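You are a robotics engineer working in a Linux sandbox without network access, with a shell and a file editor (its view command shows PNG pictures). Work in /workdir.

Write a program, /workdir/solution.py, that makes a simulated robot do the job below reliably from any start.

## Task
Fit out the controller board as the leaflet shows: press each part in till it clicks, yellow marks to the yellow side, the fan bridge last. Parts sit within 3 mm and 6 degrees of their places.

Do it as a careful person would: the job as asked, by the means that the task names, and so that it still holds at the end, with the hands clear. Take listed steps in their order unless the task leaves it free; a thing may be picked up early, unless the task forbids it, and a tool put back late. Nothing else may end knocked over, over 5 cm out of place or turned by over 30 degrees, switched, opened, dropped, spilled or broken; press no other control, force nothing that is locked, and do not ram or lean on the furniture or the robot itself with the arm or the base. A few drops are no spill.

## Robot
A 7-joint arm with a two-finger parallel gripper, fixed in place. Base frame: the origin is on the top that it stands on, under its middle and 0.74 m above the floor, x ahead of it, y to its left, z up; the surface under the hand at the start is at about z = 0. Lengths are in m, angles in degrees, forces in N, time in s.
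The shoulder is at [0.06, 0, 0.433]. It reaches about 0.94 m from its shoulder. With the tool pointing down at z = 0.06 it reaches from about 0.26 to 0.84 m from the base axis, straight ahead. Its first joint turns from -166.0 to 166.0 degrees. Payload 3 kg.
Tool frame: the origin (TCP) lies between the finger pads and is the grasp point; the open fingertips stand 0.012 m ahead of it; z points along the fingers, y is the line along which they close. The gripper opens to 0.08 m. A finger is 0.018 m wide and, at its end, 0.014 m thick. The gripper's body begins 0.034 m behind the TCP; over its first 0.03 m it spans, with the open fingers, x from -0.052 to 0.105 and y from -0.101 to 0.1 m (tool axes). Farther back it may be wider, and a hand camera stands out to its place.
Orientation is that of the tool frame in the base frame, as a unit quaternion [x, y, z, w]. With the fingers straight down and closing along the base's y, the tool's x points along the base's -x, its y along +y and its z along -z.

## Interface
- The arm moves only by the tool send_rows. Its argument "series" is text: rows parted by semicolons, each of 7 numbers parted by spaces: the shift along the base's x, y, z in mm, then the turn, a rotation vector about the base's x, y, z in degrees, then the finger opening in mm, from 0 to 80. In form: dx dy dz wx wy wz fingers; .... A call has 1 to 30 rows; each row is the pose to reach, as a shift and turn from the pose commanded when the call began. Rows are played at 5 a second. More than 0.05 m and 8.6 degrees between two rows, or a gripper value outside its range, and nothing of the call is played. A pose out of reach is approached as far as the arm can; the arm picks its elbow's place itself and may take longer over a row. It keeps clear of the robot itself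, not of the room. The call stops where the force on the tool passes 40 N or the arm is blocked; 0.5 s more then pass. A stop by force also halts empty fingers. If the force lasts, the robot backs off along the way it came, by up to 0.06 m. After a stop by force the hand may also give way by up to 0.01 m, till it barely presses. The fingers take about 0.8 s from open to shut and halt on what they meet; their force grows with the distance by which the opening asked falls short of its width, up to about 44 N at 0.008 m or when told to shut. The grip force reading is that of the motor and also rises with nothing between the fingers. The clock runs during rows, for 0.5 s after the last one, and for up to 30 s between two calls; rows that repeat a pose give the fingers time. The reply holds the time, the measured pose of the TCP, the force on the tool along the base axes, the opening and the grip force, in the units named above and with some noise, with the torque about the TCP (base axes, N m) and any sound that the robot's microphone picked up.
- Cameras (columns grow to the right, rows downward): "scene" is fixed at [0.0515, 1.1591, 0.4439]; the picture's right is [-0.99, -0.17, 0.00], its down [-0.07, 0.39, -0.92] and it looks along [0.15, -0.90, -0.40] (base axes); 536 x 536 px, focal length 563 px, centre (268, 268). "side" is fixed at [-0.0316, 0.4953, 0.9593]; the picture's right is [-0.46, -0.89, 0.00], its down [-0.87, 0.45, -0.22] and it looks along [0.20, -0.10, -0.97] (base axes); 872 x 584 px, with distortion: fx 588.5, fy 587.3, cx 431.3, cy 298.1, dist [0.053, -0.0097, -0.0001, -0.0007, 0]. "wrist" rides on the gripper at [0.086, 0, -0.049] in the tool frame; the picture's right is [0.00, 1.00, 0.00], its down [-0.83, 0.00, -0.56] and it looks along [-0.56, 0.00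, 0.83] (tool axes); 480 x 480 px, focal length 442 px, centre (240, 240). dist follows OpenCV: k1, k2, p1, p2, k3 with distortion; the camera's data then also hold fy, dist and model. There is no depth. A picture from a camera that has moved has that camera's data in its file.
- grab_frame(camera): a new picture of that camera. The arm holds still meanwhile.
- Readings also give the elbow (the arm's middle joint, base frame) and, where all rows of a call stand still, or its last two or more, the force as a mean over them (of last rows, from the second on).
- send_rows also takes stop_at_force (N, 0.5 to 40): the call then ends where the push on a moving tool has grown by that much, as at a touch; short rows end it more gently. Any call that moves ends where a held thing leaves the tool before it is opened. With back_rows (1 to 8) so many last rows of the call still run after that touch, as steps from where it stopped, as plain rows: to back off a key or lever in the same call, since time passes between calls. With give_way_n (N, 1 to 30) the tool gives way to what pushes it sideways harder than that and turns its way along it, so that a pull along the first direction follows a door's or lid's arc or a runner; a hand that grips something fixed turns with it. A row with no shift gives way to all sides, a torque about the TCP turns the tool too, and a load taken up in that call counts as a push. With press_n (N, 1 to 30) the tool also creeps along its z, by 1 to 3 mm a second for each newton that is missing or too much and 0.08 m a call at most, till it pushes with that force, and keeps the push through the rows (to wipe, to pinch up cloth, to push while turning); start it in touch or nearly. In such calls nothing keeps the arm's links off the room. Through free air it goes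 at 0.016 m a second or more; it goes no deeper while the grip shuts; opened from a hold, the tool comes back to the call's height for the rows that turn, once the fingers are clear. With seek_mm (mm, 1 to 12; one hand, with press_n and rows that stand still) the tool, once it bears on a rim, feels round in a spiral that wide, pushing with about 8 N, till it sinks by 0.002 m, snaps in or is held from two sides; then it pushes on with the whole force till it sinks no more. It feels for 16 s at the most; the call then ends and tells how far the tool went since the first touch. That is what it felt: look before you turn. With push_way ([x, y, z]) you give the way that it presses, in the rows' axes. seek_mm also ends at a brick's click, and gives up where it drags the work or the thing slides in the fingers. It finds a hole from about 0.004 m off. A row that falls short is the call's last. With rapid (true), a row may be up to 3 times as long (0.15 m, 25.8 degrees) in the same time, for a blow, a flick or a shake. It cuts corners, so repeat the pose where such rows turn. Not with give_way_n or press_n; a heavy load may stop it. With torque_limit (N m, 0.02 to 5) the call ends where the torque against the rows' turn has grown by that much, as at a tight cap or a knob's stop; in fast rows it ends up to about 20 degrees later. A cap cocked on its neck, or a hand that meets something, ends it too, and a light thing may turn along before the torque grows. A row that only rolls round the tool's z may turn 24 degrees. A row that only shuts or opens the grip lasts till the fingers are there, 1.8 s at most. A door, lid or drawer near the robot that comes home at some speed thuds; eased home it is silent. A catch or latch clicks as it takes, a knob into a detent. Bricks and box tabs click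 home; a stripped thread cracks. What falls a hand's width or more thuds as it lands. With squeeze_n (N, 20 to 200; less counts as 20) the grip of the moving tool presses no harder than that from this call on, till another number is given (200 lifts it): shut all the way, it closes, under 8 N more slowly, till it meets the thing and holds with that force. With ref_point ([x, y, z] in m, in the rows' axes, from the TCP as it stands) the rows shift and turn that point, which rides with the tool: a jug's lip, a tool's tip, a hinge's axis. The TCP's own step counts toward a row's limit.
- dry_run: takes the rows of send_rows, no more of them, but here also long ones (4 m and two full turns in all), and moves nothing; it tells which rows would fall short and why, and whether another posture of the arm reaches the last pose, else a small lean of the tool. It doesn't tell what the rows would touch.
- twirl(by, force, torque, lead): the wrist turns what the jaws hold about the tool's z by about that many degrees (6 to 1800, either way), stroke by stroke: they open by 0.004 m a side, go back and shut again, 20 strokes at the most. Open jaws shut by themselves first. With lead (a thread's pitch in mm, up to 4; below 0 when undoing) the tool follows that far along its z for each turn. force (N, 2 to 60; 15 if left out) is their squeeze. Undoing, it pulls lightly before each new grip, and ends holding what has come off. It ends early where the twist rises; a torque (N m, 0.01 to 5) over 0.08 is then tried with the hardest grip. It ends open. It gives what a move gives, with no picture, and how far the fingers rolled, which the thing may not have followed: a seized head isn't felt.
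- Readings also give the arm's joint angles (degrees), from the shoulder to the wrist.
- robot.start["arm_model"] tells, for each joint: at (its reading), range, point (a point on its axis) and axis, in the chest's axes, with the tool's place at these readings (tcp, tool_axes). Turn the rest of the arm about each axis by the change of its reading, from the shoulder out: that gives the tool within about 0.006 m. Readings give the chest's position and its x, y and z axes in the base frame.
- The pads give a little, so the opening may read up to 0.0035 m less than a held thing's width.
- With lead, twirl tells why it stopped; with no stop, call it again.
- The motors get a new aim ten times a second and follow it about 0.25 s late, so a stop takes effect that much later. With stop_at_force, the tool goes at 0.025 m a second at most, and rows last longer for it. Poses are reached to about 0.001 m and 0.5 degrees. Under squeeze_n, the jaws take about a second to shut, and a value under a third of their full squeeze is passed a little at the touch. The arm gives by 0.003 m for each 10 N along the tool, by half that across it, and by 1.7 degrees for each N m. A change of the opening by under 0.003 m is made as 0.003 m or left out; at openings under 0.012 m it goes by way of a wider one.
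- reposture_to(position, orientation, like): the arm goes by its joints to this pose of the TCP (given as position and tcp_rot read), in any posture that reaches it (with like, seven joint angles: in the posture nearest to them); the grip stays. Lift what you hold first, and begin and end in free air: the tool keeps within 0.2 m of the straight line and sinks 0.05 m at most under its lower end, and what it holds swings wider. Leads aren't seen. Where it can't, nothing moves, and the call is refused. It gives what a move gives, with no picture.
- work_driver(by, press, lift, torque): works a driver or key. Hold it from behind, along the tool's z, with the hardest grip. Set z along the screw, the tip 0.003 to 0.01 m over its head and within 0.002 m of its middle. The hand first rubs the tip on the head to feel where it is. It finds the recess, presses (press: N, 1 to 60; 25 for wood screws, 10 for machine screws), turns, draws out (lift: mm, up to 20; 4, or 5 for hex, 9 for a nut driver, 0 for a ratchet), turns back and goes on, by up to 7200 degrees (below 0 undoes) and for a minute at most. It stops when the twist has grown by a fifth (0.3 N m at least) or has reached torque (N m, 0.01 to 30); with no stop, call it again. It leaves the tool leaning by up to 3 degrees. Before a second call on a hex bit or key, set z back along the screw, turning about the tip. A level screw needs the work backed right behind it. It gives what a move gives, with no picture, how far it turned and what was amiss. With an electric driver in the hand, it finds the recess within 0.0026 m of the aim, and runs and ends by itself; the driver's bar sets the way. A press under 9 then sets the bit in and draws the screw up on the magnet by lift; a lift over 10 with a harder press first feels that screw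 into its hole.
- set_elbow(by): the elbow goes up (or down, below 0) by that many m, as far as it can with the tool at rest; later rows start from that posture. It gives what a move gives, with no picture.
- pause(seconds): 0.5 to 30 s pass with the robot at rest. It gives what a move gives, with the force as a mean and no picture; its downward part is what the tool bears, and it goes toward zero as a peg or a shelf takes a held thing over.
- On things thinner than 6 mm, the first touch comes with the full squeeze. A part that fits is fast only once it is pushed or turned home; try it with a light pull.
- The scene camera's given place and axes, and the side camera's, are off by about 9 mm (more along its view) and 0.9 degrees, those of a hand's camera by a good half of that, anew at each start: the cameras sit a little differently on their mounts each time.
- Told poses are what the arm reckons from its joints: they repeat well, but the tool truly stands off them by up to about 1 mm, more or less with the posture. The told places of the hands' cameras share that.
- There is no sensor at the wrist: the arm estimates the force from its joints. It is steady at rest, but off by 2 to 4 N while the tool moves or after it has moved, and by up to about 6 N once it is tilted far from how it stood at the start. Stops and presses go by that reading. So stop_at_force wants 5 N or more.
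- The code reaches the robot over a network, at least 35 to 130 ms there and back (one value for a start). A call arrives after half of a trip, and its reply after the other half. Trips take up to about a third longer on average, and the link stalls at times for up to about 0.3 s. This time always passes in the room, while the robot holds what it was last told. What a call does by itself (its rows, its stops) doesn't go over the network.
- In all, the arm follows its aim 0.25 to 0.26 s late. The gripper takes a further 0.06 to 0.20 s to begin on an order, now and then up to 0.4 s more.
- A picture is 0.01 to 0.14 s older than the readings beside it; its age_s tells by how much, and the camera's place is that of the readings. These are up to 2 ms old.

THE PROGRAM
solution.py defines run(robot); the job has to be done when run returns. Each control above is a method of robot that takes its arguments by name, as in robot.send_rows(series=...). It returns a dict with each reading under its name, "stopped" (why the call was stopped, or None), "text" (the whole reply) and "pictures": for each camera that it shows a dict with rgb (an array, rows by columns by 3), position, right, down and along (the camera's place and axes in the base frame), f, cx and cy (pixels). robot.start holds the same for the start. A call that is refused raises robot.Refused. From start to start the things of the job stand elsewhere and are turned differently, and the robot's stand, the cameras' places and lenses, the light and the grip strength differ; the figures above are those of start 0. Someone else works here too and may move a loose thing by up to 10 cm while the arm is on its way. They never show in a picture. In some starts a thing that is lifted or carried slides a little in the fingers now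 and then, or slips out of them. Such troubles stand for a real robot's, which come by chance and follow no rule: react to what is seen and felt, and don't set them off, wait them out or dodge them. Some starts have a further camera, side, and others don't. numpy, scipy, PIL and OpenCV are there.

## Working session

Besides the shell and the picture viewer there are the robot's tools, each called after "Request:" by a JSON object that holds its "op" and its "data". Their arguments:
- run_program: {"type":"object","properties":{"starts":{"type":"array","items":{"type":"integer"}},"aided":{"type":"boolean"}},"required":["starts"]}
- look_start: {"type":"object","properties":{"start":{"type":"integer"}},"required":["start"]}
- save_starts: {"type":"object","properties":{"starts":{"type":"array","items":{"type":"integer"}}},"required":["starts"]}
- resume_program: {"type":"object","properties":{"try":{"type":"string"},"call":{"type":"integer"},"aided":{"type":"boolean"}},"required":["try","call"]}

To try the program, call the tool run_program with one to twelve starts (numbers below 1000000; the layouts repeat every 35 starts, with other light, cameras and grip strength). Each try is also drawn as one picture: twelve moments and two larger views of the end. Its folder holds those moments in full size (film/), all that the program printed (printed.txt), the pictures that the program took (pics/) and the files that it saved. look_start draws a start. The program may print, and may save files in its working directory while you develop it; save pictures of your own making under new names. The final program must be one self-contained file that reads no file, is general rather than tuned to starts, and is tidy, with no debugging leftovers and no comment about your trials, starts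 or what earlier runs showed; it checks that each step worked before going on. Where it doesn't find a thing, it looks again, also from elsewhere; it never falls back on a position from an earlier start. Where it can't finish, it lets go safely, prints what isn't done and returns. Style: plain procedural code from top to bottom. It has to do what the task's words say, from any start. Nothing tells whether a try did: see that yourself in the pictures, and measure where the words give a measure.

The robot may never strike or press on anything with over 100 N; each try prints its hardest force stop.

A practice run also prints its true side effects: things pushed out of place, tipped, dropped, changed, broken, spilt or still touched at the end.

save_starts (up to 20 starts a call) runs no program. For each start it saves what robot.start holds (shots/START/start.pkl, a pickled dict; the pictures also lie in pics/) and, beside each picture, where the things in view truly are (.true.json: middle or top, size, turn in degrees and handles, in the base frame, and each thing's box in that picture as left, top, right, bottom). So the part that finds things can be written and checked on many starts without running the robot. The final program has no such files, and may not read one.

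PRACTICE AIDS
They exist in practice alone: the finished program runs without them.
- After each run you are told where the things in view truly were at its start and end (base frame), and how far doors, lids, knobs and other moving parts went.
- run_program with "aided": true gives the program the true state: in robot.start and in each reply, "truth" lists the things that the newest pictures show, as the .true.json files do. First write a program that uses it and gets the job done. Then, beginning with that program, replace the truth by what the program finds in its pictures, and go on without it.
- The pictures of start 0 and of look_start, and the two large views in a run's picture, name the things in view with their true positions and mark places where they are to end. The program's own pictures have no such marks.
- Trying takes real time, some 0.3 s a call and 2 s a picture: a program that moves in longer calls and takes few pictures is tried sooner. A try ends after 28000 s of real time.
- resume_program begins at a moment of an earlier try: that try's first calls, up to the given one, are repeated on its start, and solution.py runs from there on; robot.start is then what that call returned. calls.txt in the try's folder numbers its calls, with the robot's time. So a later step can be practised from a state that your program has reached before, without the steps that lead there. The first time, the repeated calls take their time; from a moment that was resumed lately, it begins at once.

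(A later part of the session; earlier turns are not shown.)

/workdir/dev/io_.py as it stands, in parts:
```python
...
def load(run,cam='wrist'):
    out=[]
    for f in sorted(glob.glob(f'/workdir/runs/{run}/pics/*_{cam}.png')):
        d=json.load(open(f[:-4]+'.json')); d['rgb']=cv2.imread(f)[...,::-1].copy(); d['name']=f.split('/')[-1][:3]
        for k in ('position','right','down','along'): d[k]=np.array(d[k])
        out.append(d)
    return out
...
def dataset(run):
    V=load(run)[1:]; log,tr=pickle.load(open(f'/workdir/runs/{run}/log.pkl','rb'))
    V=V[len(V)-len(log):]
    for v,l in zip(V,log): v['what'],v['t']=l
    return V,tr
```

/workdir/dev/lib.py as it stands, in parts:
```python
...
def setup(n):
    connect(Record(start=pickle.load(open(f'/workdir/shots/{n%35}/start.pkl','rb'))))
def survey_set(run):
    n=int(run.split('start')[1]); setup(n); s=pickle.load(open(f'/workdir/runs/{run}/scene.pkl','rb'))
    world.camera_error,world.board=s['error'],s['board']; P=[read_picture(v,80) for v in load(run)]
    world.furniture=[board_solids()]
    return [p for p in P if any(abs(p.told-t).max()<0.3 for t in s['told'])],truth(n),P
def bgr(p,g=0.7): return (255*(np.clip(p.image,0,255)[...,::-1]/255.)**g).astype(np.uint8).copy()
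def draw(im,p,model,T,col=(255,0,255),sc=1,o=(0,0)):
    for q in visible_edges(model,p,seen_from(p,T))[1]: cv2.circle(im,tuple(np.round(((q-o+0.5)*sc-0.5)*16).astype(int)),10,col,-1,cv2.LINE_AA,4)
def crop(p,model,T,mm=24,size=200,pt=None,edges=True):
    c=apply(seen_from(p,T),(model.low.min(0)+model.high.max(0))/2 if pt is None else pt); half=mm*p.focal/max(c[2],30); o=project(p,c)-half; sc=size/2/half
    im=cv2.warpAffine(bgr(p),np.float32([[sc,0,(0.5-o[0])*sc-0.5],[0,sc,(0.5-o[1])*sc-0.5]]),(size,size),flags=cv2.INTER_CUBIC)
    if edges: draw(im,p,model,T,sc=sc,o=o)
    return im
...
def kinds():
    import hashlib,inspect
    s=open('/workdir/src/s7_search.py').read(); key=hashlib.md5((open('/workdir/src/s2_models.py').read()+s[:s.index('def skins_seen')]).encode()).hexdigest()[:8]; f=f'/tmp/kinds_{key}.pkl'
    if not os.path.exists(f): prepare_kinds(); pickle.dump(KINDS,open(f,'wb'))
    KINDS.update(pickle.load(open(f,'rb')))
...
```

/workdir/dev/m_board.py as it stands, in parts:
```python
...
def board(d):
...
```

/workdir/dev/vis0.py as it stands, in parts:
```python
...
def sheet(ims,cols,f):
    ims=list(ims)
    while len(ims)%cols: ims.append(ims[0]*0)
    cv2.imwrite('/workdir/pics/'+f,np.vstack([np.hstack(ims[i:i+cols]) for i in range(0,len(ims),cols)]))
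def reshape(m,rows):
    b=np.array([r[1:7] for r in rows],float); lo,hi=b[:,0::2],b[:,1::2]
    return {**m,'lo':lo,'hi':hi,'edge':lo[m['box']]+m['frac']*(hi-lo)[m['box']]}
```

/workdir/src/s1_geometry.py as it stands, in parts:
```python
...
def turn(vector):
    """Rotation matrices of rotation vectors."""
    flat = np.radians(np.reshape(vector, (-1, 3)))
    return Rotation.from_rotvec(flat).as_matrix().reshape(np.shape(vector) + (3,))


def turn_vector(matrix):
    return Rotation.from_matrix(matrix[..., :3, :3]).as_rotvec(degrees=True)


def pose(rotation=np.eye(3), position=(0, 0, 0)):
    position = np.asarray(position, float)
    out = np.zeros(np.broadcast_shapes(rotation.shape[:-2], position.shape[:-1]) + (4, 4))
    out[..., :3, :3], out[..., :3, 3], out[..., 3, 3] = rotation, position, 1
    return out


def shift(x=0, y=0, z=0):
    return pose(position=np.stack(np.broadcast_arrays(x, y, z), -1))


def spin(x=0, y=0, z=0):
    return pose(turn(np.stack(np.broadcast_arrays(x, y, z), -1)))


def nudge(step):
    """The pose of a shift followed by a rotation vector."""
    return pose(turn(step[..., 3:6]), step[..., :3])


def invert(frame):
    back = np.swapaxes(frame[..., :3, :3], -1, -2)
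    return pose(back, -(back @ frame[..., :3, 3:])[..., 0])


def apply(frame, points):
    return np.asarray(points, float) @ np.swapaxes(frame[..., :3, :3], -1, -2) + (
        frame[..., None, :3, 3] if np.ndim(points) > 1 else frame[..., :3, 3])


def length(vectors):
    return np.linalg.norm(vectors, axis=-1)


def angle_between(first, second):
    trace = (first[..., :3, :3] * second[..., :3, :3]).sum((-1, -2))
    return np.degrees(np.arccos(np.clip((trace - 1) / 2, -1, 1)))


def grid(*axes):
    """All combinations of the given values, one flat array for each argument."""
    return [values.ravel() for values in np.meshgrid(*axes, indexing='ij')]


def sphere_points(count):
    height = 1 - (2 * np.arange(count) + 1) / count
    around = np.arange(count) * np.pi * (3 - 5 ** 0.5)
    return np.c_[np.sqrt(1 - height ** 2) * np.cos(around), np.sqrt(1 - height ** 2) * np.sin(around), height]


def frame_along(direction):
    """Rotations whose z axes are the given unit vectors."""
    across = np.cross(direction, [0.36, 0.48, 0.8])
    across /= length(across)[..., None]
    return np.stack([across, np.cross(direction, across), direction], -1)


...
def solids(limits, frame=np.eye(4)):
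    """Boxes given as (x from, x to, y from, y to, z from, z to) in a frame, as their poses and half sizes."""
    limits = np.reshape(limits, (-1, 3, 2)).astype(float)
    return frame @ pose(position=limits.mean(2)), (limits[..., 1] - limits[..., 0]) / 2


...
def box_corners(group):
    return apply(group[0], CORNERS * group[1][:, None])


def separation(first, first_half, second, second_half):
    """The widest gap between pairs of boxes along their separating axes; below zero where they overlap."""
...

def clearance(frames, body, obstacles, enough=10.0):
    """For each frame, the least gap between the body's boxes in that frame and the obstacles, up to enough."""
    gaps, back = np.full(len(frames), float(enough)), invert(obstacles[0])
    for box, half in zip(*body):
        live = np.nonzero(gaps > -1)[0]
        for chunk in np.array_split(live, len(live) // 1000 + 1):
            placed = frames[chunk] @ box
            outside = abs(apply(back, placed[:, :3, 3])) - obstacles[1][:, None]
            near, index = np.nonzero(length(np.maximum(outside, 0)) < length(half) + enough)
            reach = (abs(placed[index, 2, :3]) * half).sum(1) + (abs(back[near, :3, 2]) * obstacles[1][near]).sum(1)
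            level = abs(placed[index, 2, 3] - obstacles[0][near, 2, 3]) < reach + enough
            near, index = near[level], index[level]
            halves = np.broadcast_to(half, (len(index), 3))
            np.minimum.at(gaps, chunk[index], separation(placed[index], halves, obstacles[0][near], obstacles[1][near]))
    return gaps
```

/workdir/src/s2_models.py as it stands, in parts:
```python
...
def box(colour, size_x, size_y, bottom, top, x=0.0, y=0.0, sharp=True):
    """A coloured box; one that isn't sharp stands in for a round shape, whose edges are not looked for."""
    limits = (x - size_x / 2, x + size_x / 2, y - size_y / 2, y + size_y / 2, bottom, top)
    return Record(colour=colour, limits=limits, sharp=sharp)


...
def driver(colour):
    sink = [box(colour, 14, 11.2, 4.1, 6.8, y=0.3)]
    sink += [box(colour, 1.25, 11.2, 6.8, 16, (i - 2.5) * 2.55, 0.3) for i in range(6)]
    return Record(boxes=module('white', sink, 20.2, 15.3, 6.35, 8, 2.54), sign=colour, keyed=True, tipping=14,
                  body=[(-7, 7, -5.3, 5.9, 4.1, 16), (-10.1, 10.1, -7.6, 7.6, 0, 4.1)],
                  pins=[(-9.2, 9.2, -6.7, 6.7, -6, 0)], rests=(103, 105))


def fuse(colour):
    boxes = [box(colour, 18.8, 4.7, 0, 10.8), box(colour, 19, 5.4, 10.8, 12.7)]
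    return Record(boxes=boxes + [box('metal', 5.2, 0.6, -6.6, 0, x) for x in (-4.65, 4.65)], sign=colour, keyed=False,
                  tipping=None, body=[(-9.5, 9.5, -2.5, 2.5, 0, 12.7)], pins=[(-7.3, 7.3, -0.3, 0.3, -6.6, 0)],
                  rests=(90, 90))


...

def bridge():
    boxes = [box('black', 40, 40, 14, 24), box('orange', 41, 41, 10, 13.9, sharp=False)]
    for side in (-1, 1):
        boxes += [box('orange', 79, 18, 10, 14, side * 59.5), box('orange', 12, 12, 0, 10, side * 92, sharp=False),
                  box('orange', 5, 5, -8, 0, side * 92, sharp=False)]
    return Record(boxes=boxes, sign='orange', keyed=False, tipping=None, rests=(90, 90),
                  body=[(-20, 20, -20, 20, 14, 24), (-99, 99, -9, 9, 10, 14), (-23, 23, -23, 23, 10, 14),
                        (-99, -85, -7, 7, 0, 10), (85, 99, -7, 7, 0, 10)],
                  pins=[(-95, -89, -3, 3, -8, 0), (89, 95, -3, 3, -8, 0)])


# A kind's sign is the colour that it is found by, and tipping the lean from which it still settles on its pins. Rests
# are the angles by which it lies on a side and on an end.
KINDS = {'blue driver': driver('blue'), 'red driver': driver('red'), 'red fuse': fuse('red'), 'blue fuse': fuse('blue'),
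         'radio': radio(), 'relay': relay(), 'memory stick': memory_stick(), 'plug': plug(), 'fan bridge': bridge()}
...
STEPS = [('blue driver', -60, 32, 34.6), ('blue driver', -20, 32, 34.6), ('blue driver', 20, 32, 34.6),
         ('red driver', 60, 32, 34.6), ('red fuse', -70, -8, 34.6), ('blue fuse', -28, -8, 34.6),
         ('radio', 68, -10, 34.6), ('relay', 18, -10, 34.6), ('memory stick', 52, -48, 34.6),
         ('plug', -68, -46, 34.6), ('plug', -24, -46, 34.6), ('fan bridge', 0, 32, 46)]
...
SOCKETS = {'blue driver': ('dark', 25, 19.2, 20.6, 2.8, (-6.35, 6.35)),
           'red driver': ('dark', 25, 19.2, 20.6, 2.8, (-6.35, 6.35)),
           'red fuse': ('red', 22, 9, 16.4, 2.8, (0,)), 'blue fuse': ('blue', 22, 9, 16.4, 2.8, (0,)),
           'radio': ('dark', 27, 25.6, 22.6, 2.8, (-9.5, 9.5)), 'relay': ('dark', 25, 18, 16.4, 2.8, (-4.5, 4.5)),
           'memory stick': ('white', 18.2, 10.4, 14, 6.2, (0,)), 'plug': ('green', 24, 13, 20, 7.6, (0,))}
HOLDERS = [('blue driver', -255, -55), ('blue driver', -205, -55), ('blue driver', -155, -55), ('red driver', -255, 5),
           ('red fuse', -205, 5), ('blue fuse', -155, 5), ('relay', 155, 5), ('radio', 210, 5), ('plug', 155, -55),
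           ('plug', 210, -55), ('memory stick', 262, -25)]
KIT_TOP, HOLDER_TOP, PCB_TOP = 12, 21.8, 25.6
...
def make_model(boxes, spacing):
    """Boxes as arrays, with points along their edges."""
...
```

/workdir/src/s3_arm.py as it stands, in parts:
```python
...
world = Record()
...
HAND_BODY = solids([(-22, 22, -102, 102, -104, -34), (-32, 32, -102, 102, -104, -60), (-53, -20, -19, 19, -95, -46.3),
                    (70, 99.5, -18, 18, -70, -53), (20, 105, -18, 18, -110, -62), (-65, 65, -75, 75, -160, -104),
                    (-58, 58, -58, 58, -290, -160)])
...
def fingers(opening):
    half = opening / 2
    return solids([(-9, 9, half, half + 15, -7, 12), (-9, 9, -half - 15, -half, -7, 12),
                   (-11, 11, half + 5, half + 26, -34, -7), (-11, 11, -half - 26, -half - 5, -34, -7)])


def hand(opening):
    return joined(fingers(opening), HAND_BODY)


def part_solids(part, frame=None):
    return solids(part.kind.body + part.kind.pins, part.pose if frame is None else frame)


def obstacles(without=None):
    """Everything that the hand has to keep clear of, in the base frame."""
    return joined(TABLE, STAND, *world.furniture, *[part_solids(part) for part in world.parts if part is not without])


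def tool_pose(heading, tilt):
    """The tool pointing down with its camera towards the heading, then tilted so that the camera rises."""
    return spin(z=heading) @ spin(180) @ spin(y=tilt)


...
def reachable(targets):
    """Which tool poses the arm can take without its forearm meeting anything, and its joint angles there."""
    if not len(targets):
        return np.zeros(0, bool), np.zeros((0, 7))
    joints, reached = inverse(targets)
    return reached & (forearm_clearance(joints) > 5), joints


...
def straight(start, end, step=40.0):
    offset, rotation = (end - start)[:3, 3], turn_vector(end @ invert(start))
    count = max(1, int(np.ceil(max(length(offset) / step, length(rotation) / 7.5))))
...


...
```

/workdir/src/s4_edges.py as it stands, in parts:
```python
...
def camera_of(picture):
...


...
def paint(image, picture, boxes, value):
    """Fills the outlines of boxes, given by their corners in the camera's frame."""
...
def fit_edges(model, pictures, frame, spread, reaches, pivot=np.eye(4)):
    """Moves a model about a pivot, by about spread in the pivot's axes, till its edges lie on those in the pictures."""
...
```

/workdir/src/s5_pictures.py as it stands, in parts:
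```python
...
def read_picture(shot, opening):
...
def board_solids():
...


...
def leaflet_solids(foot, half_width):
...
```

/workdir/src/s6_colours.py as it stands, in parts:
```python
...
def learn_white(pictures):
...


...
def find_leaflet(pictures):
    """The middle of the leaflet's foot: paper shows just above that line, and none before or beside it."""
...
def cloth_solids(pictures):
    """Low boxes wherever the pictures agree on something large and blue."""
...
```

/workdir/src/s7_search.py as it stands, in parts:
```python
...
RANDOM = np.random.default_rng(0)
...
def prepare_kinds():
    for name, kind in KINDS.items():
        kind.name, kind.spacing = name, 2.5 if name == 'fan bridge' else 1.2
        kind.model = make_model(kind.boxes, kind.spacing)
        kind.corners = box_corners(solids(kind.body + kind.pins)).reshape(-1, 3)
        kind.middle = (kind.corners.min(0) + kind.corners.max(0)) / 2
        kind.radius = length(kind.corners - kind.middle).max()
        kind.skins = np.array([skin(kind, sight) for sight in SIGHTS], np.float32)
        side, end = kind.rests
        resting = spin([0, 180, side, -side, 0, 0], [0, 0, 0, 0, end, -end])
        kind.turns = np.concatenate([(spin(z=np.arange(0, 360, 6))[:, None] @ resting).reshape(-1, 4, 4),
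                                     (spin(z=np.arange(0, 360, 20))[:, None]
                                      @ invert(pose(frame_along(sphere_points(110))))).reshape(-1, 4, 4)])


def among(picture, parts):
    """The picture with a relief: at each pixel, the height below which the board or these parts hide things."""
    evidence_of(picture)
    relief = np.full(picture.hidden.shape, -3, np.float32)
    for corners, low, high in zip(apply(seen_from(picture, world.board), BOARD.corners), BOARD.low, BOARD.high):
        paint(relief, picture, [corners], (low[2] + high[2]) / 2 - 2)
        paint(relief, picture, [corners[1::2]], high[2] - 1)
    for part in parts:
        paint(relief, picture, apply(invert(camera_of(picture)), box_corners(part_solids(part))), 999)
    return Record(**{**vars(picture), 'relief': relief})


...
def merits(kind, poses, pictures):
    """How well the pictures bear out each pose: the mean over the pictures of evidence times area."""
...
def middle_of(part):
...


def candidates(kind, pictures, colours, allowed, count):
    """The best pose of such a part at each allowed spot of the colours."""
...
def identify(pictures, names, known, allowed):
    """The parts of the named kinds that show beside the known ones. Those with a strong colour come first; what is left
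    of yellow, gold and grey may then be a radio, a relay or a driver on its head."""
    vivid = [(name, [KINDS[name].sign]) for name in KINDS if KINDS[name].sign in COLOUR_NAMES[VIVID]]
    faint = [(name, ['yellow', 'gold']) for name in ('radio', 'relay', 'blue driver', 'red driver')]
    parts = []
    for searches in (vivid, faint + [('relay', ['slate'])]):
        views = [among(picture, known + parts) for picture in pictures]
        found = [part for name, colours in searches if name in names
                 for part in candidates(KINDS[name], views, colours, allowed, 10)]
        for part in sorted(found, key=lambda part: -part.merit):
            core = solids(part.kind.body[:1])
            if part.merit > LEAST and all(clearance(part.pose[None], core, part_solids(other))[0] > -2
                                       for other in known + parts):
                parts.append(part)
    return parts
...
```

View /workdir/pics/a.png

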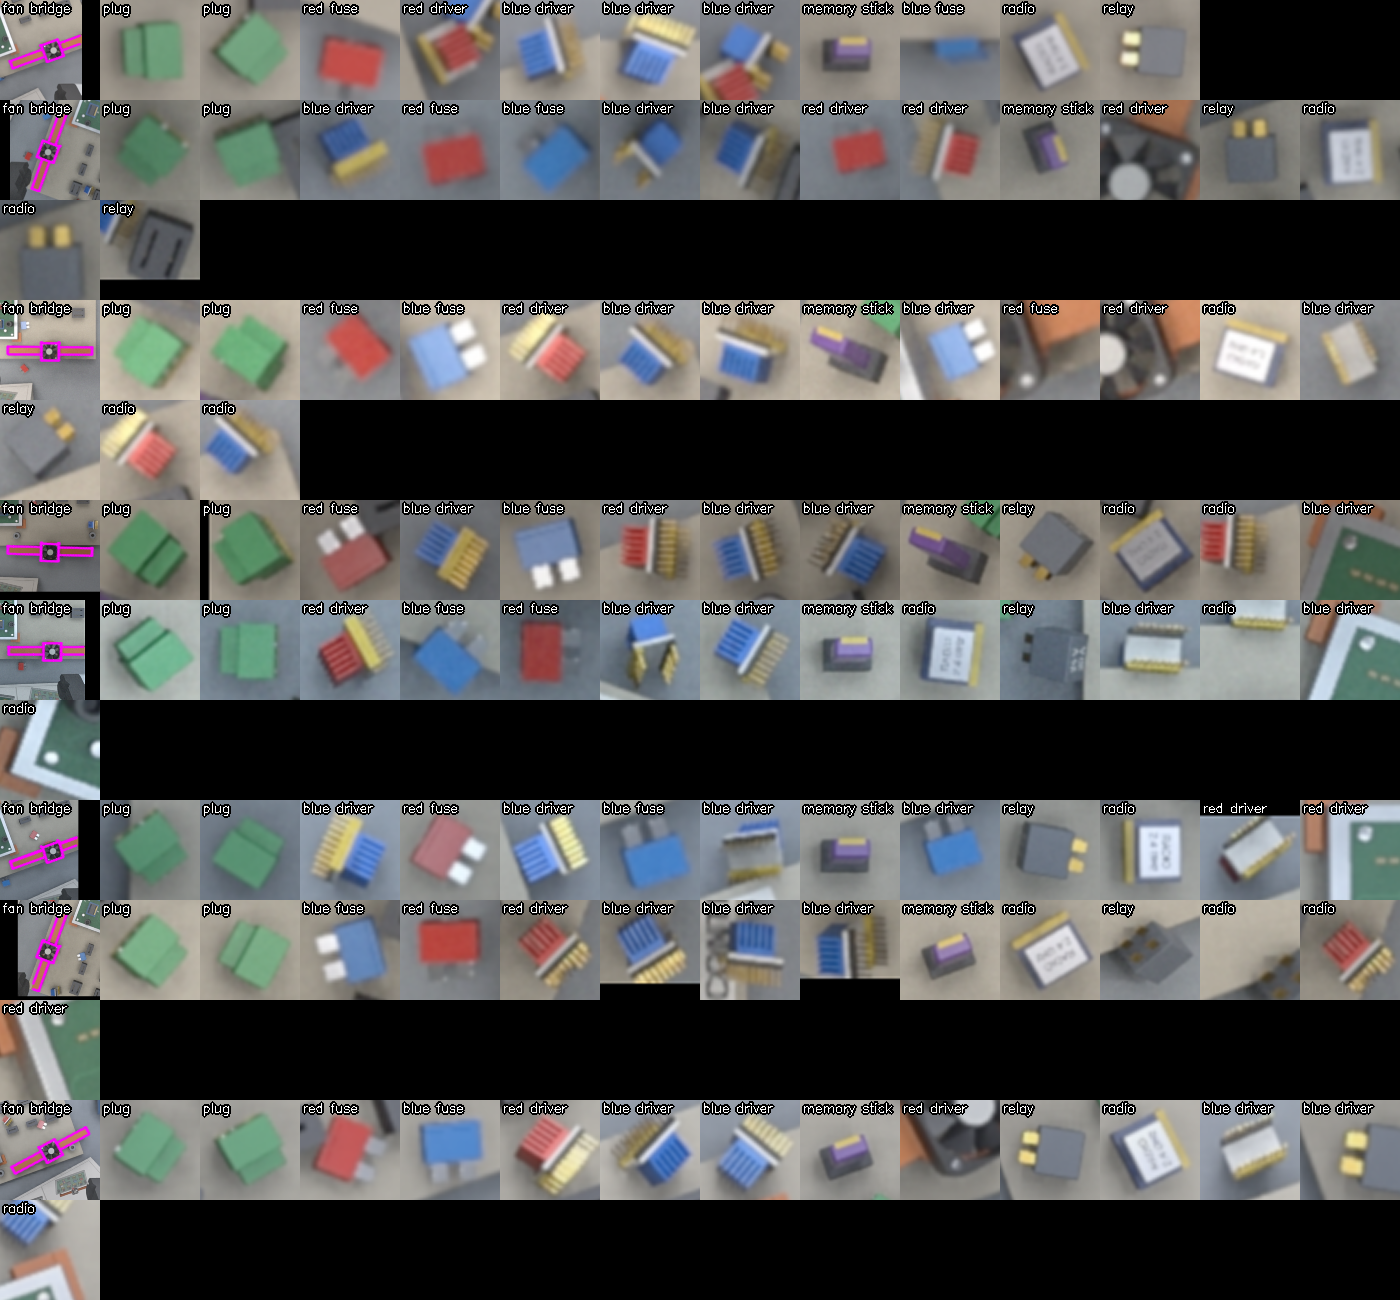

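```bash
cd /workdir/src; python - <<'EOF'
s=open('s7_search.py').read()
s=s.replace('''    for part in parts:
        paint(relief, picture, apply(invert(camera_of(picture)), box_corners(part_solids(part))), 999)
    return Record(**{**vars(picture), 'relief': relief})
''','''    view = Record(**{**vars(picture), 'relief': relief})
    for part in parts:
        blot_out(view, part)
    return view
''').replace('''def among(''','''def blot_out(view, part):
    frames, halves = part_solids(part)
    paint(view.relief, view, apply(invert(camera_of(view)), box_corners((frames, halves + 1))), 999)


def among(''')
i=s.index('    parts = []\n    for searches')
s=s[:i]+'''    parts, views = [], [among(picture, known) for picture in pictures]
    for searches in (vivid, faint + [('relay', ['slate'])]):
        found = [part for name, colours in searches if name in names
                 for part in candidates(KINDS[name], views, colours, allowed, 10)]
        for part in sorted(found, key=lambda part: -part.merit):
            if merits(part.kind, part.pose[None], part.views)[0] > max(10, part.merit / 2):
                parts.append(part)
                for view in views:
                    blot_out(view, part)
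    return parts
'''
open('s7_search.py','w').write(s)
EOF
cd ../dev; python t6.py | grep -v ^014 | sed 's/ e[0-9]\/[-0-9]*;//g'; cat > t7.py <<'EOF'
from lib import *
kinds(); cal=pickle.load(open('cal.pkl','rb')); ims=[]
for run in cal:
    setup(int(run.split('start')[1])); world.camera_error=nudge(cal[run][0]); world.board=cal[run][1]; V,tr=dataset(run)
    learn_white([read_picture(v,80) for v in V if v['what']=='survey']); print(sorted({v['what'] for v in V}))
    ps=[read_picture(v,80) for v in V if 'bridge' in str(v['what'])+str(v['t'])]
    ims+=[bgr(p) for p in ps]
vis0.sheet([cv2.resize(i,(400,400),interpolation=cv2.INTER_AREA) for i in ims],3,'a.png')
EOF
python t7.py
```

```text
 fbr 3059 ppl 471 ppl 453 rfu 296 rdr 243 bdr 232 bdr 209 bdr 200 mst 147 bfu 113 rra 446 rre 429 rra 16 e402/107;
 fbr 3206 ppl 471 ppl 443 bdr 300 rfu 300 bfu 266 bdr 242 bdr 224 rdr 215 mst 128 rre 528 rra 462 rre 57 e618/-82; rra 14 e458/163; rra 11 e422/91;
 fbr 3538 ppl 463 ppl 445 bfu 290 rfu 288 rdr 244 bdr 218 bdr 209 mst 155 rra 474 bdr 142 rre 24 rra 17 e468/174; rdr 12 e350/-90;
 fbr 3799 e10/1; ppl 479 ppl 471 rfu 326 bdr 318 bfu 303 rdr 270 bdr 264 bdr 234 mst 160 rre 639 rra 506 rre 45 e410/63; rre 23 e486/-4; rre 13 e298/73;
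 fbr 3344 ppl 467 ppl 408 rfu 302 bfu 299 rdr 288 bdr 203 bdr 195 mst 156 rra 430 rre 133 rdr 133 e106/75;
 fbr 3296 ppl 461 ppl 453 rfu 301 bdr 289 bfu 268 bdr 267 bdr 211 mst 150 rre 659 rra 486 rdr 144 rre 28 e527/89;
 fbr 3561 ppl 463 ppl 455 bfu 306 rfu 283 rdr 250 bdr 231 bdr 191 bdr 179 mst 145 rra 505 rre 380 rra 14 e441/69;
 fbr 3745 ppl 484 ppl 460 rfu 277 bfu 275 rdr 235 bdr 196 bdr 186 mst 135 rre 559 rra 379 rdr 170 e107/67; rre -12 e498/73;
['blue blade fuse', 'blue stepper driver', 'board', 'green terminal plug', 'grey relay', 'holder', 'orange fan bridge', 'purple memory stick', 'red blade fuse', 'red stepper driver', 'silver radio module', 'survey']
['blue blade fuse', 'blue stepper driver', 'board', 'green terminal plug', 'grey relay', 'holder', 'orange fan bridge', 'purple memory stick', 'red blade fuse', 'red stepper driver', 'silver radio module', 'survey']
['blue blade fuse', 'blue stepper driver', 'board', 'green terminal plug', 'grey relay', 'holder', 'orange fan bridge', 'purple memory stick', 'red blade fuse', 'red stepper driver', 'silver radio module', 'survey']
```

```bash
cd /workdir/dev; cat > t7.py <<'EOF'
from lib import *
kinds(); cal=pickle.load(open('cal.pkl','rb')); ims=[]; K=KINDS['fan bridge']
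for run in ['010_start0','010_start29']:
    setup(int(run.split('start')[1])); world.camera_error=nudge(cal[run][0]); world.board=cal[run][1]; V,tr=dataset(run)
    S=[read_picture(v,80) for v in V if v['what']=='survey']; learn_white(S); world.leaflet=world.board@shift(y=260)
    ps=[read_picture(v,80) for v in V if 'bridge' in v['what']]
    b=identify(ps+S,['fan bridge'],[],on_table)[0]; T,q=fit_edges(K.model,ps,b.pose,[3,3,3,3,3,3],[8,5,3,2,1.5,1]); d=invert(world.board)@T; print(q,d[:3,3],turn_vector(d))
    for p in ps:
        im=bgr(p); draw(im,p,K.model,T); ims.append(im)
vis0.sheet(ims,3,'a.png')
EOF
python t7.py
```

```text
0.32627469786513214 [-185.44   93.85   20.64] [0.07 0.18 0.03]
0.285415602136165 [-185.94  166.82   22.36] [ -4.56 179.63  -0.58]
```

View /workdir/pics/a.png

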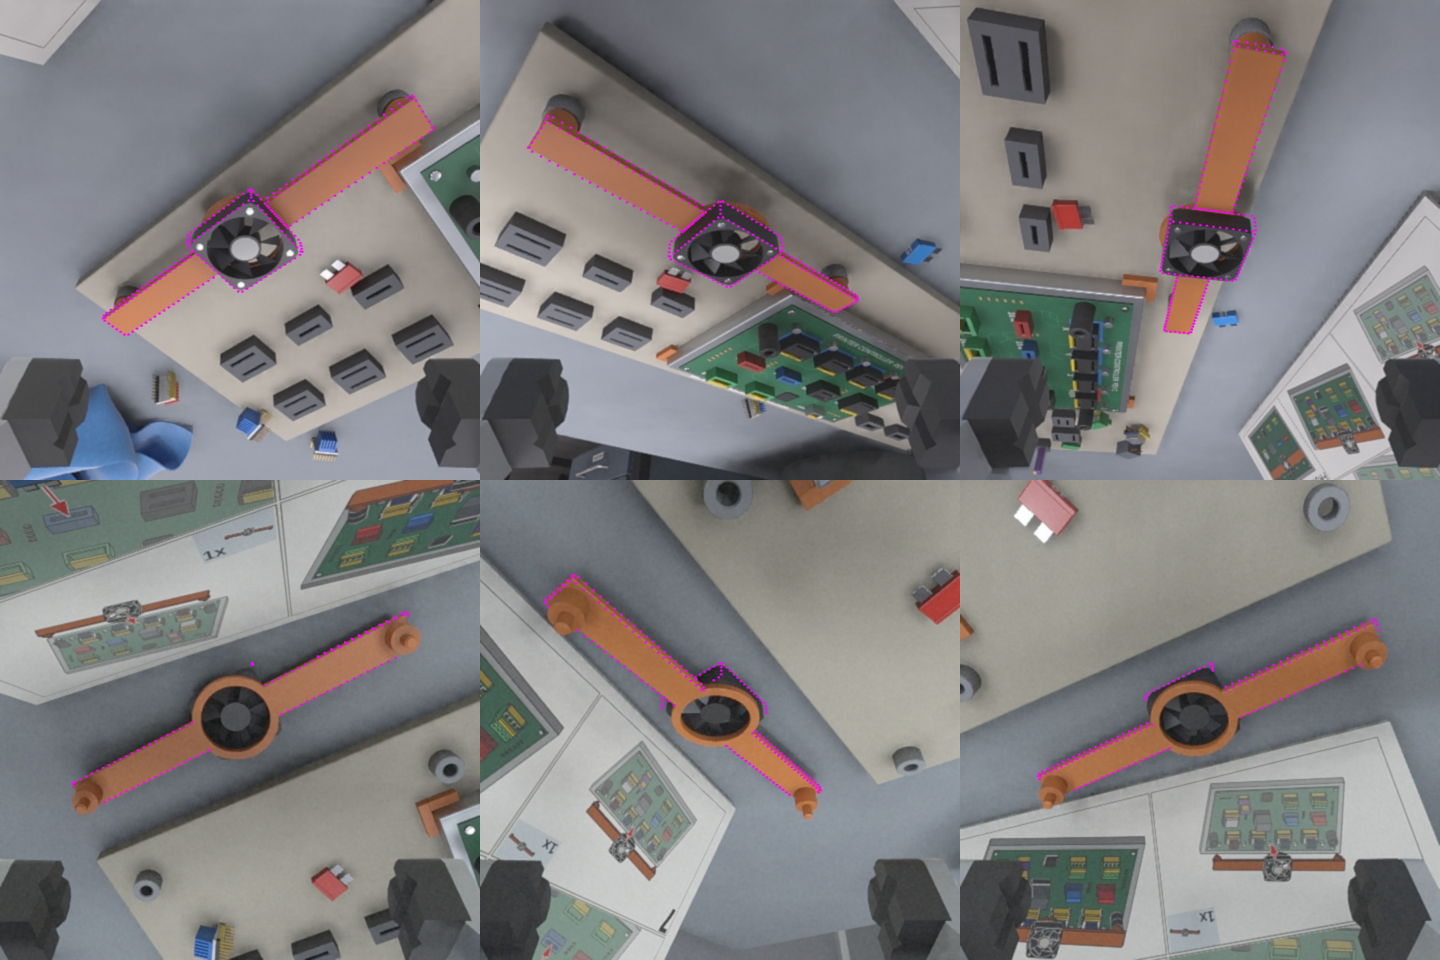

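```bash
cd /workdir/dev; cat > t7.py <<'EOF'
from lib import *
from scipy.optimize import minimize
kinds(); cal=pickle.load(open('cal.pkl','rb')); D=[]
for run in ['010_start0','010_start3']:
    setup(int(run.split('start')[1])); V,tr=dataset(run); world.camera_error=nudge(cal[run][0])
    D.append((nudge(cal[run][0]),cal[run][1],[read_picture(v,80) for v in V if 'bridge' in v['what']]))
def model(x):
    b0,b1,w,L,f,t=x
    B=[box('black',f,f,b1,t),box('orange',41,41,b0,b1-.1,sharp=False)]
    for s in (-1,1): B+=[box('orange',L-20,w,b0,b1,s*(L+20)/2),box('orange',12,12,0,b0,s*92,sharp=False)]
    return make_model(B,2.5)
def cost(x,show=False):
    m=model(x); tot=0; ims=[]
    for e,B,ps in D:
        world.camera_error=e; T,q=fit_edges(m,ps,B@shift(-185,94,21.9),[1,1,0.01,0.01,0.01,0.5],[2,1]); tot+=q
        if show: ims+=[crop(p,m,T,mm=32,size=330,pt=pt) for p in ps[:2] for pt in ((0,0,18),(80,0,8))]; print((invert(B)@T)[:3,3],q)
    if show: vis0.sheet(ims,4,'a.png')
    return -tot
x0=np.array([10,13,18,99,40,23.5]); r=minimize(cost,x0,method='Nelder-Mead',options=dict(maxfev=200,initial_simplex=np.vstack([x0,x0+np.eye(6)*-1.0])))
print(r.x,r.fun,cost(x0)); cost(r.x,True)
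EOF
python t7.py
```

```text
[ 9.15 12.91 17.82 98.95 39.76 23.48] -0.5902604124019771 -0.5647507225883825
[-185.29   93.97   21.9 ] 0.318597323389753
[-184.23   94.16   21.9 ] 0.27166308901222413
```

View /workdir/pics/a.png

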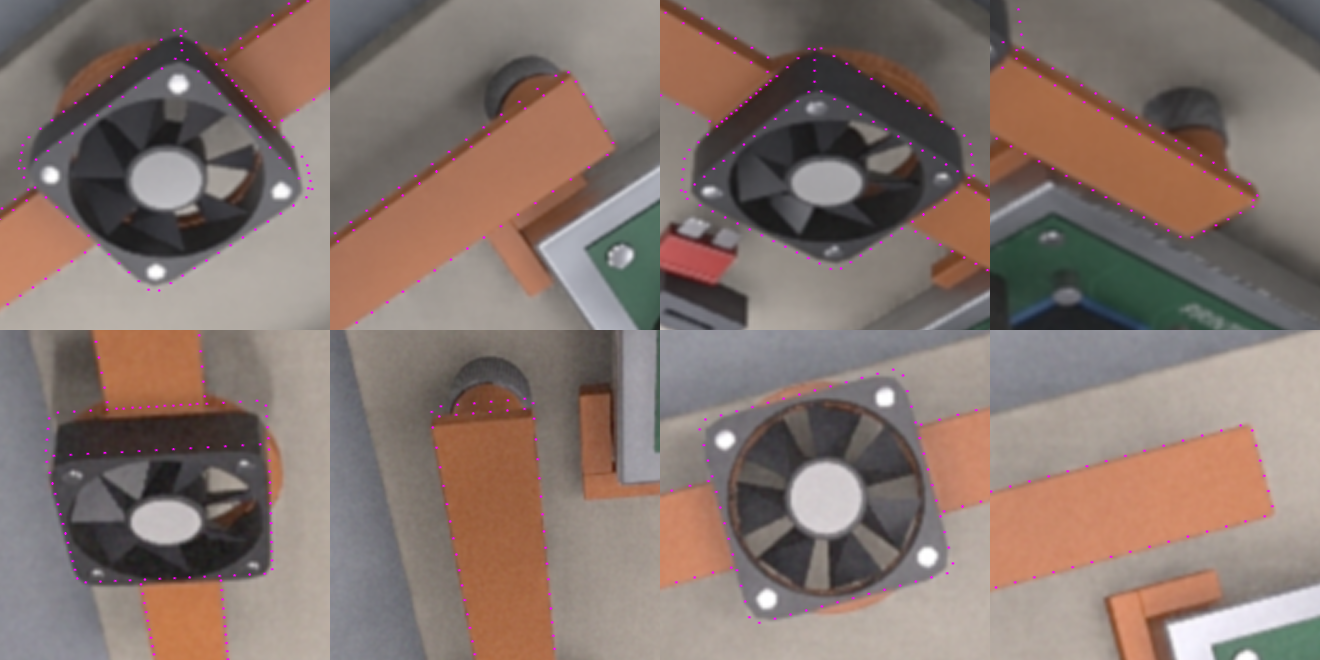

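```bash
cd /workdir; grep -n "bridge" all.txt | awk '{print $(NF-2)}' | tr '\n' ' '; cd src; python - <<'EOF'
s=open('s2_models.py').read()
i=s.index('def bridge'); j=s.index("# A kind's sign")
s=s[:i]+'''def bridge():
    boxes = [box('black', 39.8, 39.8, 13, 23.5), box('orange', 41, 41, 9.2, 12.9, sharp=False)]
    for side in (-1, 1):
        boxes += [box('orange', 79, 17.9, 9.2, 13, side * 59.5), box('orange', 12, 12, 0, 9.2, side * 92, sharp=False),
                  box('orange', 5, 5, -8, 0, side * 92, sharp=False)]
    return Record(boxes=boxes, sign='orange', keyed=False, tipping=None, sides=(50, 106), ends=(),
                  body=[(-20, 20, -20, 20, 13, 23.5), (-99, 99, -9, 9, 9, 13), (-13, 13, -23, 23, 9, 13),
                        (-19, 19, -19, 19, 9, 13), (-99, -85, -7, 7, 0, 9), (85, 99, -7, 7, 0, 9)],
                  pins=[(-95, -89, -3, 3, -8, 0), (89, 95, -3, 3, -8, 0)])


'''+s[j:]
s=s.replace("rests=(103, 105)","sides=(103,), ends=(105,)").replace("rests=(90, 90)","sides=(90,), ends=(90,)")
s=s.replace('''Rests
# are the angles by which it lies on a side and on an end.''','''Sides
# and ends are the tilts at which it lies on a long side or on an end.''')
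open('s2_models.py','w').write(s)
s=open('s7_search.py').read()
i=s.index("        side, end = kind.rests"); j=s.index("def blot_out")
s=s[:i]+'''        kind.rests = np.array([np.eye(4), spin(180)] + [spin(y=-tilt) @ spin(z=way) for tilts, ways in (
            (kind.sides, (90, -90)), (kind.ends, (0, 180))) for tilt in tilts for way in ways])
        kind.turns = np.concatenate([all_round(kind.rests, 6), all_round(invert(pose(frame_along(sphere_points(110)))), 20)])
        kind.grips = None


def all_round(frames, step):
    return (spin(z=np.arange(0, 360, step))[:, None] @ frames).reshape(-1, 4, 4)


'''+s[j:]
s=s.replace("kind.name, kind.spacing = name, 2.5 if name == 'fan bridge' else 1.2\n        kind.model = make_model(kind.boxes, kind.spacing)","kind.name, kind.model = name, make_model(kind.boxes, 2.5 if name == 'fan bridge' else 1.2)")
open('s7_search.py','w').write(s)
s=open('s1_geometry.py').read()
i=s.index('def clearance')
s=s[:i]+'''def clearance(frames, body, obstacles, enough=10.0):
    """For each frame, the least gap between the body's boxes in that frame and the obstacles, up to enough."""
    gaps, back = np.full(len(frames), float(enough)), invert(obstacles[0])

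    def distances(points, which):
        return length(np.maximum(abs(apply(back[which], points)) - obstacles[1][which, None], 0))

    for box, half in zip(*body):
        live, reach = np.nonzero(gaps > -1)[0], length(half) + enough
        for chunk in np.array_split(live, len(live) // 1000 + 1) if len(live) else []:
            placed = frames[chunk] @ box
            middle = placed[:, :3, 3].mean(0, keepdims=True)
            around = np.nonzero(distances(middle, slice(None))[:, 0] < reach + length(placed[:, :3, 3] - middle).max())[0]
            near, index = np.nonzero(distances(placed[:, :3, 3], around) < reach)
            near = around[near]
            height = (abs(placed[index, 2, :3]) * half).sum(1) + (abs(back[near, :3, 2]) * obstacles[1][near]).sum(1)
            level = abs(placed[index, 2, 3] - obstacles[0][near, 2, 3]) < height + enough
            near, index = near[level], index[level]
            halves = np.broadcast_to(half, (len(index), 3))
            np.minimum.at(gaps, chunk[index], separation(placed[index], halves, obstacles[0][near], obstacles[1][near]))
    return gaps
'''
s=s.replace('''def grid(''','''def tilt_of(frames):
    """The angle of the frames' z axes from straight up."""
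    return np.degrees(np.arccos(np.clip(frames[..., 2, 2], -1, 1)))


def grid(''')
open('s1_geometry.py','w').write(s)
EOF
cat > s8_plans.py <<'EOF'


# ----------------------------------------------------------------------------------------------------------- planning

def grips_on(kind, limits, axis, cost):
    """Tool poses in the part's frame that hold a box of it along one axis, each with a cost."""
    low, high = np.reshape(limits, (3, 2)).T
    closing, down = np.eye(3)[axis], np.array([0, 1, 0] if axis == 2 else [0, 0, -1])
    width, size = (high - low)[axis], (high - low) * (1 - closing)
    middle = pose(np.array([np.cross(closing, down), closing, down]).T, (low + high) / 2)
    turns = (middle @ spin(z=[0, 180])[:, None] @ spin(y=np.arange(-180, 180, 3))).reshape(-1, 4, 4)
    face = (low + high) / 2 + size * (np.arange(100)[:, None] * [0.819173, 0.671044, 0.5497] % 1 - 0.5)
    across, _, along = np.moveaxis(apply(invert(turns), face), 2, 0)
    depth, side = grid(np.arange(3, 20, 1.1), np.linspace(-1, 1, 9))
    x, z = side * (across.max(1, keepdims=True) + 2), along.min(1, keepdims=True) + depth - 12
    covered = (abs(across[:, None] - x[..., None]) < 9) & (abs(along[:, None] - z[..., None] - 2.5) < 9.5)
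    area = covered.mean(2) * np.prod(size + closing)
    which, spot = np.nonzero(area > 12)
    poses = turns[which] @ shift(x[which, spot], 0, z[which, spot])
    free = clearance(poses, hand(width + 3), solids(kind.body + kind.pins), 2) > 1.3
    cost = cost + 40 / np.sqrt(area[which, spot]) + 0.05 * abs(x[which, spot])
    return Record(width=width, axis=axis, turns=turns, which=which[free], poses=poses[free], cost=cost[free])


def grips(kind):
    if kind.grips is None:
        whole = np.c_[kind.corners.min(0), kind.corners.max(0)]
        if kind.radius > 50:
            faces = [(kind.body[0], 0, 0), (kind.body[0], 1, 2), ((30, 45, -9, 9, 9, 13), 1, 4),
                     ((-45, -30, -9, 9, 9, 13), 1, 4)]
        else:
            faces = [(limits, axis, axis + index) for index, limits in enumerate(kind.body) for axis in (0, 1)]
            faces.append((kind.body[0][:4] + tuple(whole[2]), 2, 7))
        kind.grips = [grips_on(kind, *face) for face in faces]
    return kind.grips


def cost_of_room(tools, opening, blocks):
    """A cost that grows as the hand comes close to things, and is infinite where it would touch them."""
    tips, body = clearance(tools, fingers(opening), blocks, 2), np.zeros(len(tools))
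    body[tips > 0.3] = clearance(tools[tips > 0.3], HAND_BODY, blocks, 8)
    return np.where(body > 2, 1.2 * (2 - tips) + 0.6 * (8 - body) + 0.02 * (180 - tilt_of(tools)), np.inf)


def cost_of_reach(tools):
    """A cost that grows with awkward postures of the arm, and is infinite out of reach."""
    able, joints = reachable(tools)
    spare = np.minimum(joints - world.arm.range[:, 0], world.arm.range[:, 1] - joints)
    cost = 0.06 * np.maximum(0, abs(joints[:, 2]) - 10) + 0.15 * np.maximum(0, 14 - spare).sum(1)
    return np.where(able, cost, np.inf)


def lowest(frames, body):
    """The height of the lowest corner of a body in each frame."""
    return (frames[..., 2, :3] @ box_corners(body).reshape(-1, 3).T).min(-1) + frames[..., 2, 3]


def hover(tools):
    """The pose from which the tool comes in, and where the camera sees what the fingers are about to take."""
    return shift(z=22) @ tools @ shift(z=-22)


def picks(part):
    """The grips that can be taken where the part lies, in groups of the same width and opening. Where the faces lean,
    the hand may also lean less than they do."""
    blocks, groups, middle = obstacles(part), [], pose(position=middle_of(part))
    for grip in grips(part.kind):
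        closing = part.pose[:3, grip.axis]
        slope = np.degrees(np.arcsin(np.clip(closing[2], -1, 1)))
        hinge = np.cross(closing, [0, 0, -1]) * np.sign(slope) / max(np.hypot(*closing[:2]), 1e-6)
        for ease in {0, min(abs(slope), 25) * (abs(slope) > 6)} if abs(slope) < 55 else []:
            frame = middle @ pose(turn(ease * hinge)) @ invert(middle) @ part.pose
            reach = np.full(len(grip.turns), np.inf)
            steep = tilt_of(frame @ grip.turns) > 112
            reach[steep] = cost_of_reach(frame @ grip.turns[steep] @ shift(z=-8))
            index = np.nonzero(reach[grip.which] < np.inf)[0]
            index = index[lowest(frame @ grip.poses[index], hand(grip.width)) > 0]
            for spare, extra in ((10, 0), (5, 3)):
                opening = max(13, grip.width + spare + 0.25 * ease)
                cost = cost_of_room(frame @ grip.poses[index], opening, blocks) + extra + 0.15 * ease
                free = index[cost < np.inf]
                groups.append(Record(width=grip.width, opening=opening, frame=frame, poses=grip.poses[free],
                                     cost=cost[cost < np.inf] + grip.cost[free] + reach[grip.which[free]]))
                index = index[cost == np.inf]
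    return [group for group in groups if len(group.poses)]


def kit_places(part, next_tools):
    """Free places on the kit, turned every way, from which the hand can take the part again in the given ways."""
    size = part.kind.radius
    x, y, heading = grid(np.arange(-282, 283, 12), np.arange(-86, 107, 12), np.arange(0, 360, 15))
    places = world.board @ shift(x, y, KIT_TOP) @ spin(z=heading)
    blocks = obstacles(part)
    plot = solids([(-24, 24, -size - 4, size + 4, 2, 30) if size > 50 else (-17, 17, -17, 17, 2, 30)])
    places = places[clearance(places, plot, blocks, 1) > 0]
    places = places[RANDOM.permutation(len(places))[:2500]]
    cost = 0.004 * length(places[:, :3, 3] - middle_of(part))
    for tool in next_tools:
        cost = cost + cost_of_room(places @ tool, 52 if size > 50 else 38, blocks)
    places, cost = places[cost < np.inf], cost[cost < np.inf]
    cost = cost + cost_of_reach(places @ next_tools[0])
    return places[cost < np.inf], cost[cost < np.inf]


def set_down(kind, turns):
    """The turned poses moved so that the part's middle is over the origin and its lowest corner is at zero."""
    middles = apply(turns, kind.middle)
    return shift(-middles[:, 0], -middles[:, 1], -apply(turns, kind.corners)[..., 2].min(1)) @ turns


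def slots(kind, points):
    """The poses of a part in slots at these points of the board."""
    return world.board @ (pose(position=points)[:, None] @ spin(z=[0, 180])).reshape(-1, 4, 4)


def goals(part, seat, clearing):
    """What can be done with a part, the most useful first: purpose, places with their costs, and poses at a place."""
    kind, tilt, level = part.kind, tilt_of(part.pose), np.eye(4)[None]
    if not clearing and (kind.tipping is None and not kind.keyed or tilt < 40):
        places = slots(kind, [seat])[:1 if kind.keyed else 2]
        yield 'seat', places, np.zeros(len(places)), level
    if kind.tipping and (tilt > 10 or clearing):
        lean, way = grid(np.linspace(-1, 1, 5) * kind.tipping, (0, 90))
        yield ('stand', *kit_places(part, shift(z=26) @ tool_pose(np.array([0, 90]), 0)),
               set_down(kind, spin(y=lean) @ spin(z=way)))
    points = [(x, y + row, HOLDER_TOP) for name, x, y in HOLDERS for row in SOCKETS[name][5]
              if name == kind.name or 'fuse' in kind.name and SOCKETS[name][4] < 3]
    if kind.tipping is None and tilt > 10 and points:
        places = slots(kind, points)
        yield 'stow', places, cost_of_room(places @ shift(z=18) @ tool_pose(90, 0), 32, obstacles(part)), level
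    tilts = tilt_of(kind.rests).round()
    for rest in sorted(set(tilts[(tilts > 0) & (tilts < max(tilt + 20, 110))] // 20)):
        turns = set_down(kind, kind.rests[tilts // 20 == rest])
        height = max(16.5, apply(turns[0], kind.middle)[2] + 6)
        yield ('lay', *kit_places(part, (shift(z=height) @ tool_pose(0, min(54, tilt_of(turns[0]))))[None]), turns)


def pairings(part, group, purpose, places, place_cost, turns, blocks):
    """The best ways to take the part by a grip of the group and bring it to a place."""
    grip, way = grid(np.arange(len(group.poses)), np.arange(len(turns)))
    tools, slotted = turns[way] @ group.poses[grip], purpose in ('seat', 'stow')
    tips, body = lowest(tools, fingers(group.width)), lowest(tools, HAND_BODY)
    cost = group.cost[grip] + (0.12 * (180 - tilt_of(tools)) if slotted else 0.3 * np.maximum(0, 6 - body)
                               + 1.2 * np.maximum(0, 2 - tips) + 0.3 * tilt_of(turns[way]) * (purpose == 'stand'))
    fit = (tilt_of(tools) > 115) & (slotted | (tips > 0.3) & (body > -9))
    best = np.nonzero(fit)[0][np.argsort(cost[fit])][:6000 if slotted else 250]
    pair, place = grid(best, np.nonzero(place_cost < np.inf)[0])
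    some = RANDOM.permutation(len(pair))[:6000]
    pair, place = pair[some], place[some]
    total = cost[pair] + place_cost[place] + cost_of_room(places[place] @ tools[pair], group.width + 4, blocks)
    some = np.argsort(total)[:min(400, (total < np.inf).sum())]
    pair, place = pair[some], place[some]
    total = total[some] + cost_of_reach(places[place] @ tools[pair])
    return [Record(part=part, purpose=purpose, cost=total[i], width=group.width, opening=group.opening,
                   pick=group.frame @ group.poses[grip[pair[i]]], grip=group.poses[grip[pair[i]]],
                   goal=places[place[i]] @ turns[way[pair[i]]]) for i in np.argsort(total)[:12] if total[i] < np.inf]


def plans(part, groups, seat, clearing=False):
    """Moves that bring the part nearer to its seat, or only out of the way, the best first."""
    blocks = obstacles(part)
    for purpose, places, place_cost, turns in goals(part, seat, clearing) if groups else []:
        found = [plan for group in groups for plan in pairings(part, group, purpose, places, place_cost, turns, blocks)]
        for plan in sorted(found, key=lambda plan: plan.cost)[:12]:
            ways = np.concatenate([straight(hover(plan.pick), plan.pick, 12)[:-1], shift(z=[15, 30]) @ plan.pick,
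                                   shift(z=[15, 30]) @ plan.goal @ plan.grip])
            if world.held or clearance(ways, hand(plan.opening), blocks, 2).min() > 0 and reachable(ways)[0].all():
                yield plan
EOF
cd ../dev; cat > t8.py <<'EOF'
from lib import *
kinds()
def describe(plan):
    if plan is None: return 'NONE'
    B=invert(world.board); a,b=B@plan.pick,B@plan.goal@plan.grip
    st=lambda T:(180-tilt_of(T))*np.sign(T[2,0]+1e-9)
    return '%s w%.0f o%.0f c%.1f pick %+.0f place %+.0f at %s tilt %.0f'%(plan.purpose,plan.width,plan.opening,plan.cost,st(a),st(b),b[:2,3].round(),tilt_of(plan.goal))
def snap(part):
    k=part.kind; i=(k.rests[:,2,:3]@part.pose[2,:3]).argmax(); R=all_round(set_down(k,k.rests[i:i+1]),1); R=R[angle_between(R,part.pose).argmin()]; m=middle_of(part)
    if angle_between(R,part.pose)<32 and k.name not in('memory stick','fan bridge'): part.pose=shift(m[0],m[1],12*(m[2]-apply(R,k.middle)[2]>6))@R
    if k.name=='memory stick': part.pose=min(slots(k,[(262,-25,21.8)]),key=lambda T:angle_between(T,part.pose))
if __name__=='__main__':
  for r in sys.argv[1:]:
    P,T,A=survey_set(r); learn_white(P); world.leaflet=find_leaflet(P); world.furniture=[board_solids(),leaflet_solids(world.leaflet,215),cloth_solids(P)]
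    world.parts=[p for p in identify(P,KINDS,[],on_table) if p.merit>100]; [snap(p) for p in world.parts]; done=[]
    print(r,'robot at',apply(invert(world.board),np.zeros(3)).round())
    for name,*seat in STEPS:
        c=[p for p in world.parts if p.kind.name==name and not any(p is d for d in done)]
        if not c: print(name,'missing'); continue
        part=c[0]; line='%s t%.0f:'%(name,tilt_of(part.pose)); t=time.time()
        for n in range(4):
            plan=next(plans(part,picks(part),seat),None); line+=' | '+describe(plan)
            if plan is None: break
            part.pose=plan.goal
            if plan.purpose=='seat': break
            if plan.purpose=='stand': snap(part)
        part.pose=slots(part.kind,[seat])[0]; done.append(part); print(line,'%.0fs'%(time.time()-t),flush=True)
EOF
python t8.py 014_start25
```

```text
0 0 0 0 4 0 0 0 0 0 0 0 0 0 0 0 0 0 4 0 0 0 0 0 0 0 0 0 0 180 0 0 0 0 0 014_start25 robot at [ 421. -241.   -0.]
blue driver t105: | stand w11 o21 c15.2 pick -27 place +64 at [-282.  -96.] tilt 14 | seat w11 o21 c4.4 pick -0 place +0 at [-60.  32.] tilt 0 5s
blue driver t105: | stand w15 o25 c22.9 pick -33 place +58 at [249.  74.] tilt 14 | seat w14 o24 c3.9 pick +0 place +0 at [-20.  32.] tilt 0 3s
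blue driver missing
red driver t105: | stand w15 o25 c20.9 pick +57 place -34 at [260.  74.] tilt 14 | seat w11 o21 c4.4 pick +0 place +0 at [60. 32.] tilt 0 4s
red fuse t90: | lay w19 o24 c21.9 pick -12 place -12 at [-150.  -92.] tilt 90 | seat w19 o29 c17.8 pick +57 place -33 at [-70.   4.] tilt 0 2s
blue fuse t90: | lay w19 o29 c8.3 pick -0 place +0 at [-150.  -87.] tilt 90 | seat w19 o29 c17.1 pick +57 place -33 at [-28.   4.] tilt 0 2s
radio t0: | seat w20 o30 c5.0 pick -0 place +0 at [68. -9.] tilt 0 2s
relay missing
memory stick t0: | lay w8 o18 c7.1 pick +57 place -33 at [291.  15.] tilt 90 | stow w8 o18 c12.1 pick -39 place +51 at [253. -25.] tilt 0 | lay w8 o18 c7.2 pick +57 place -33 at [268.  37.] tilt 90 | stow w8 o18 c12.1 pick -39 place +51 at [253. -25.] tilt 0 6s
plug t90: | stand w21 o31 c9.0 pick -33 place +53 at [245.  97.] tilt 4 | seat w21 o31 c3.2 pick +0 place +0 at [-68. -46.] tilt 0 3s
plug t90: | lay w21 o31 c11.2 pick +0 place +0 at [246.  46.] tilt 90 | stand w21 o31 c6.4 pick +57 place -33 at [255.  60.] tilt 0 | seat w21 o31 c3.2 pick +0 place +0 at [-24. -46.] tilt 0 4s
fan bridge t3: | seat w40 o50 c3.2 pick -3 place +0 at [ 0. 32.] tilt 0 3s
```

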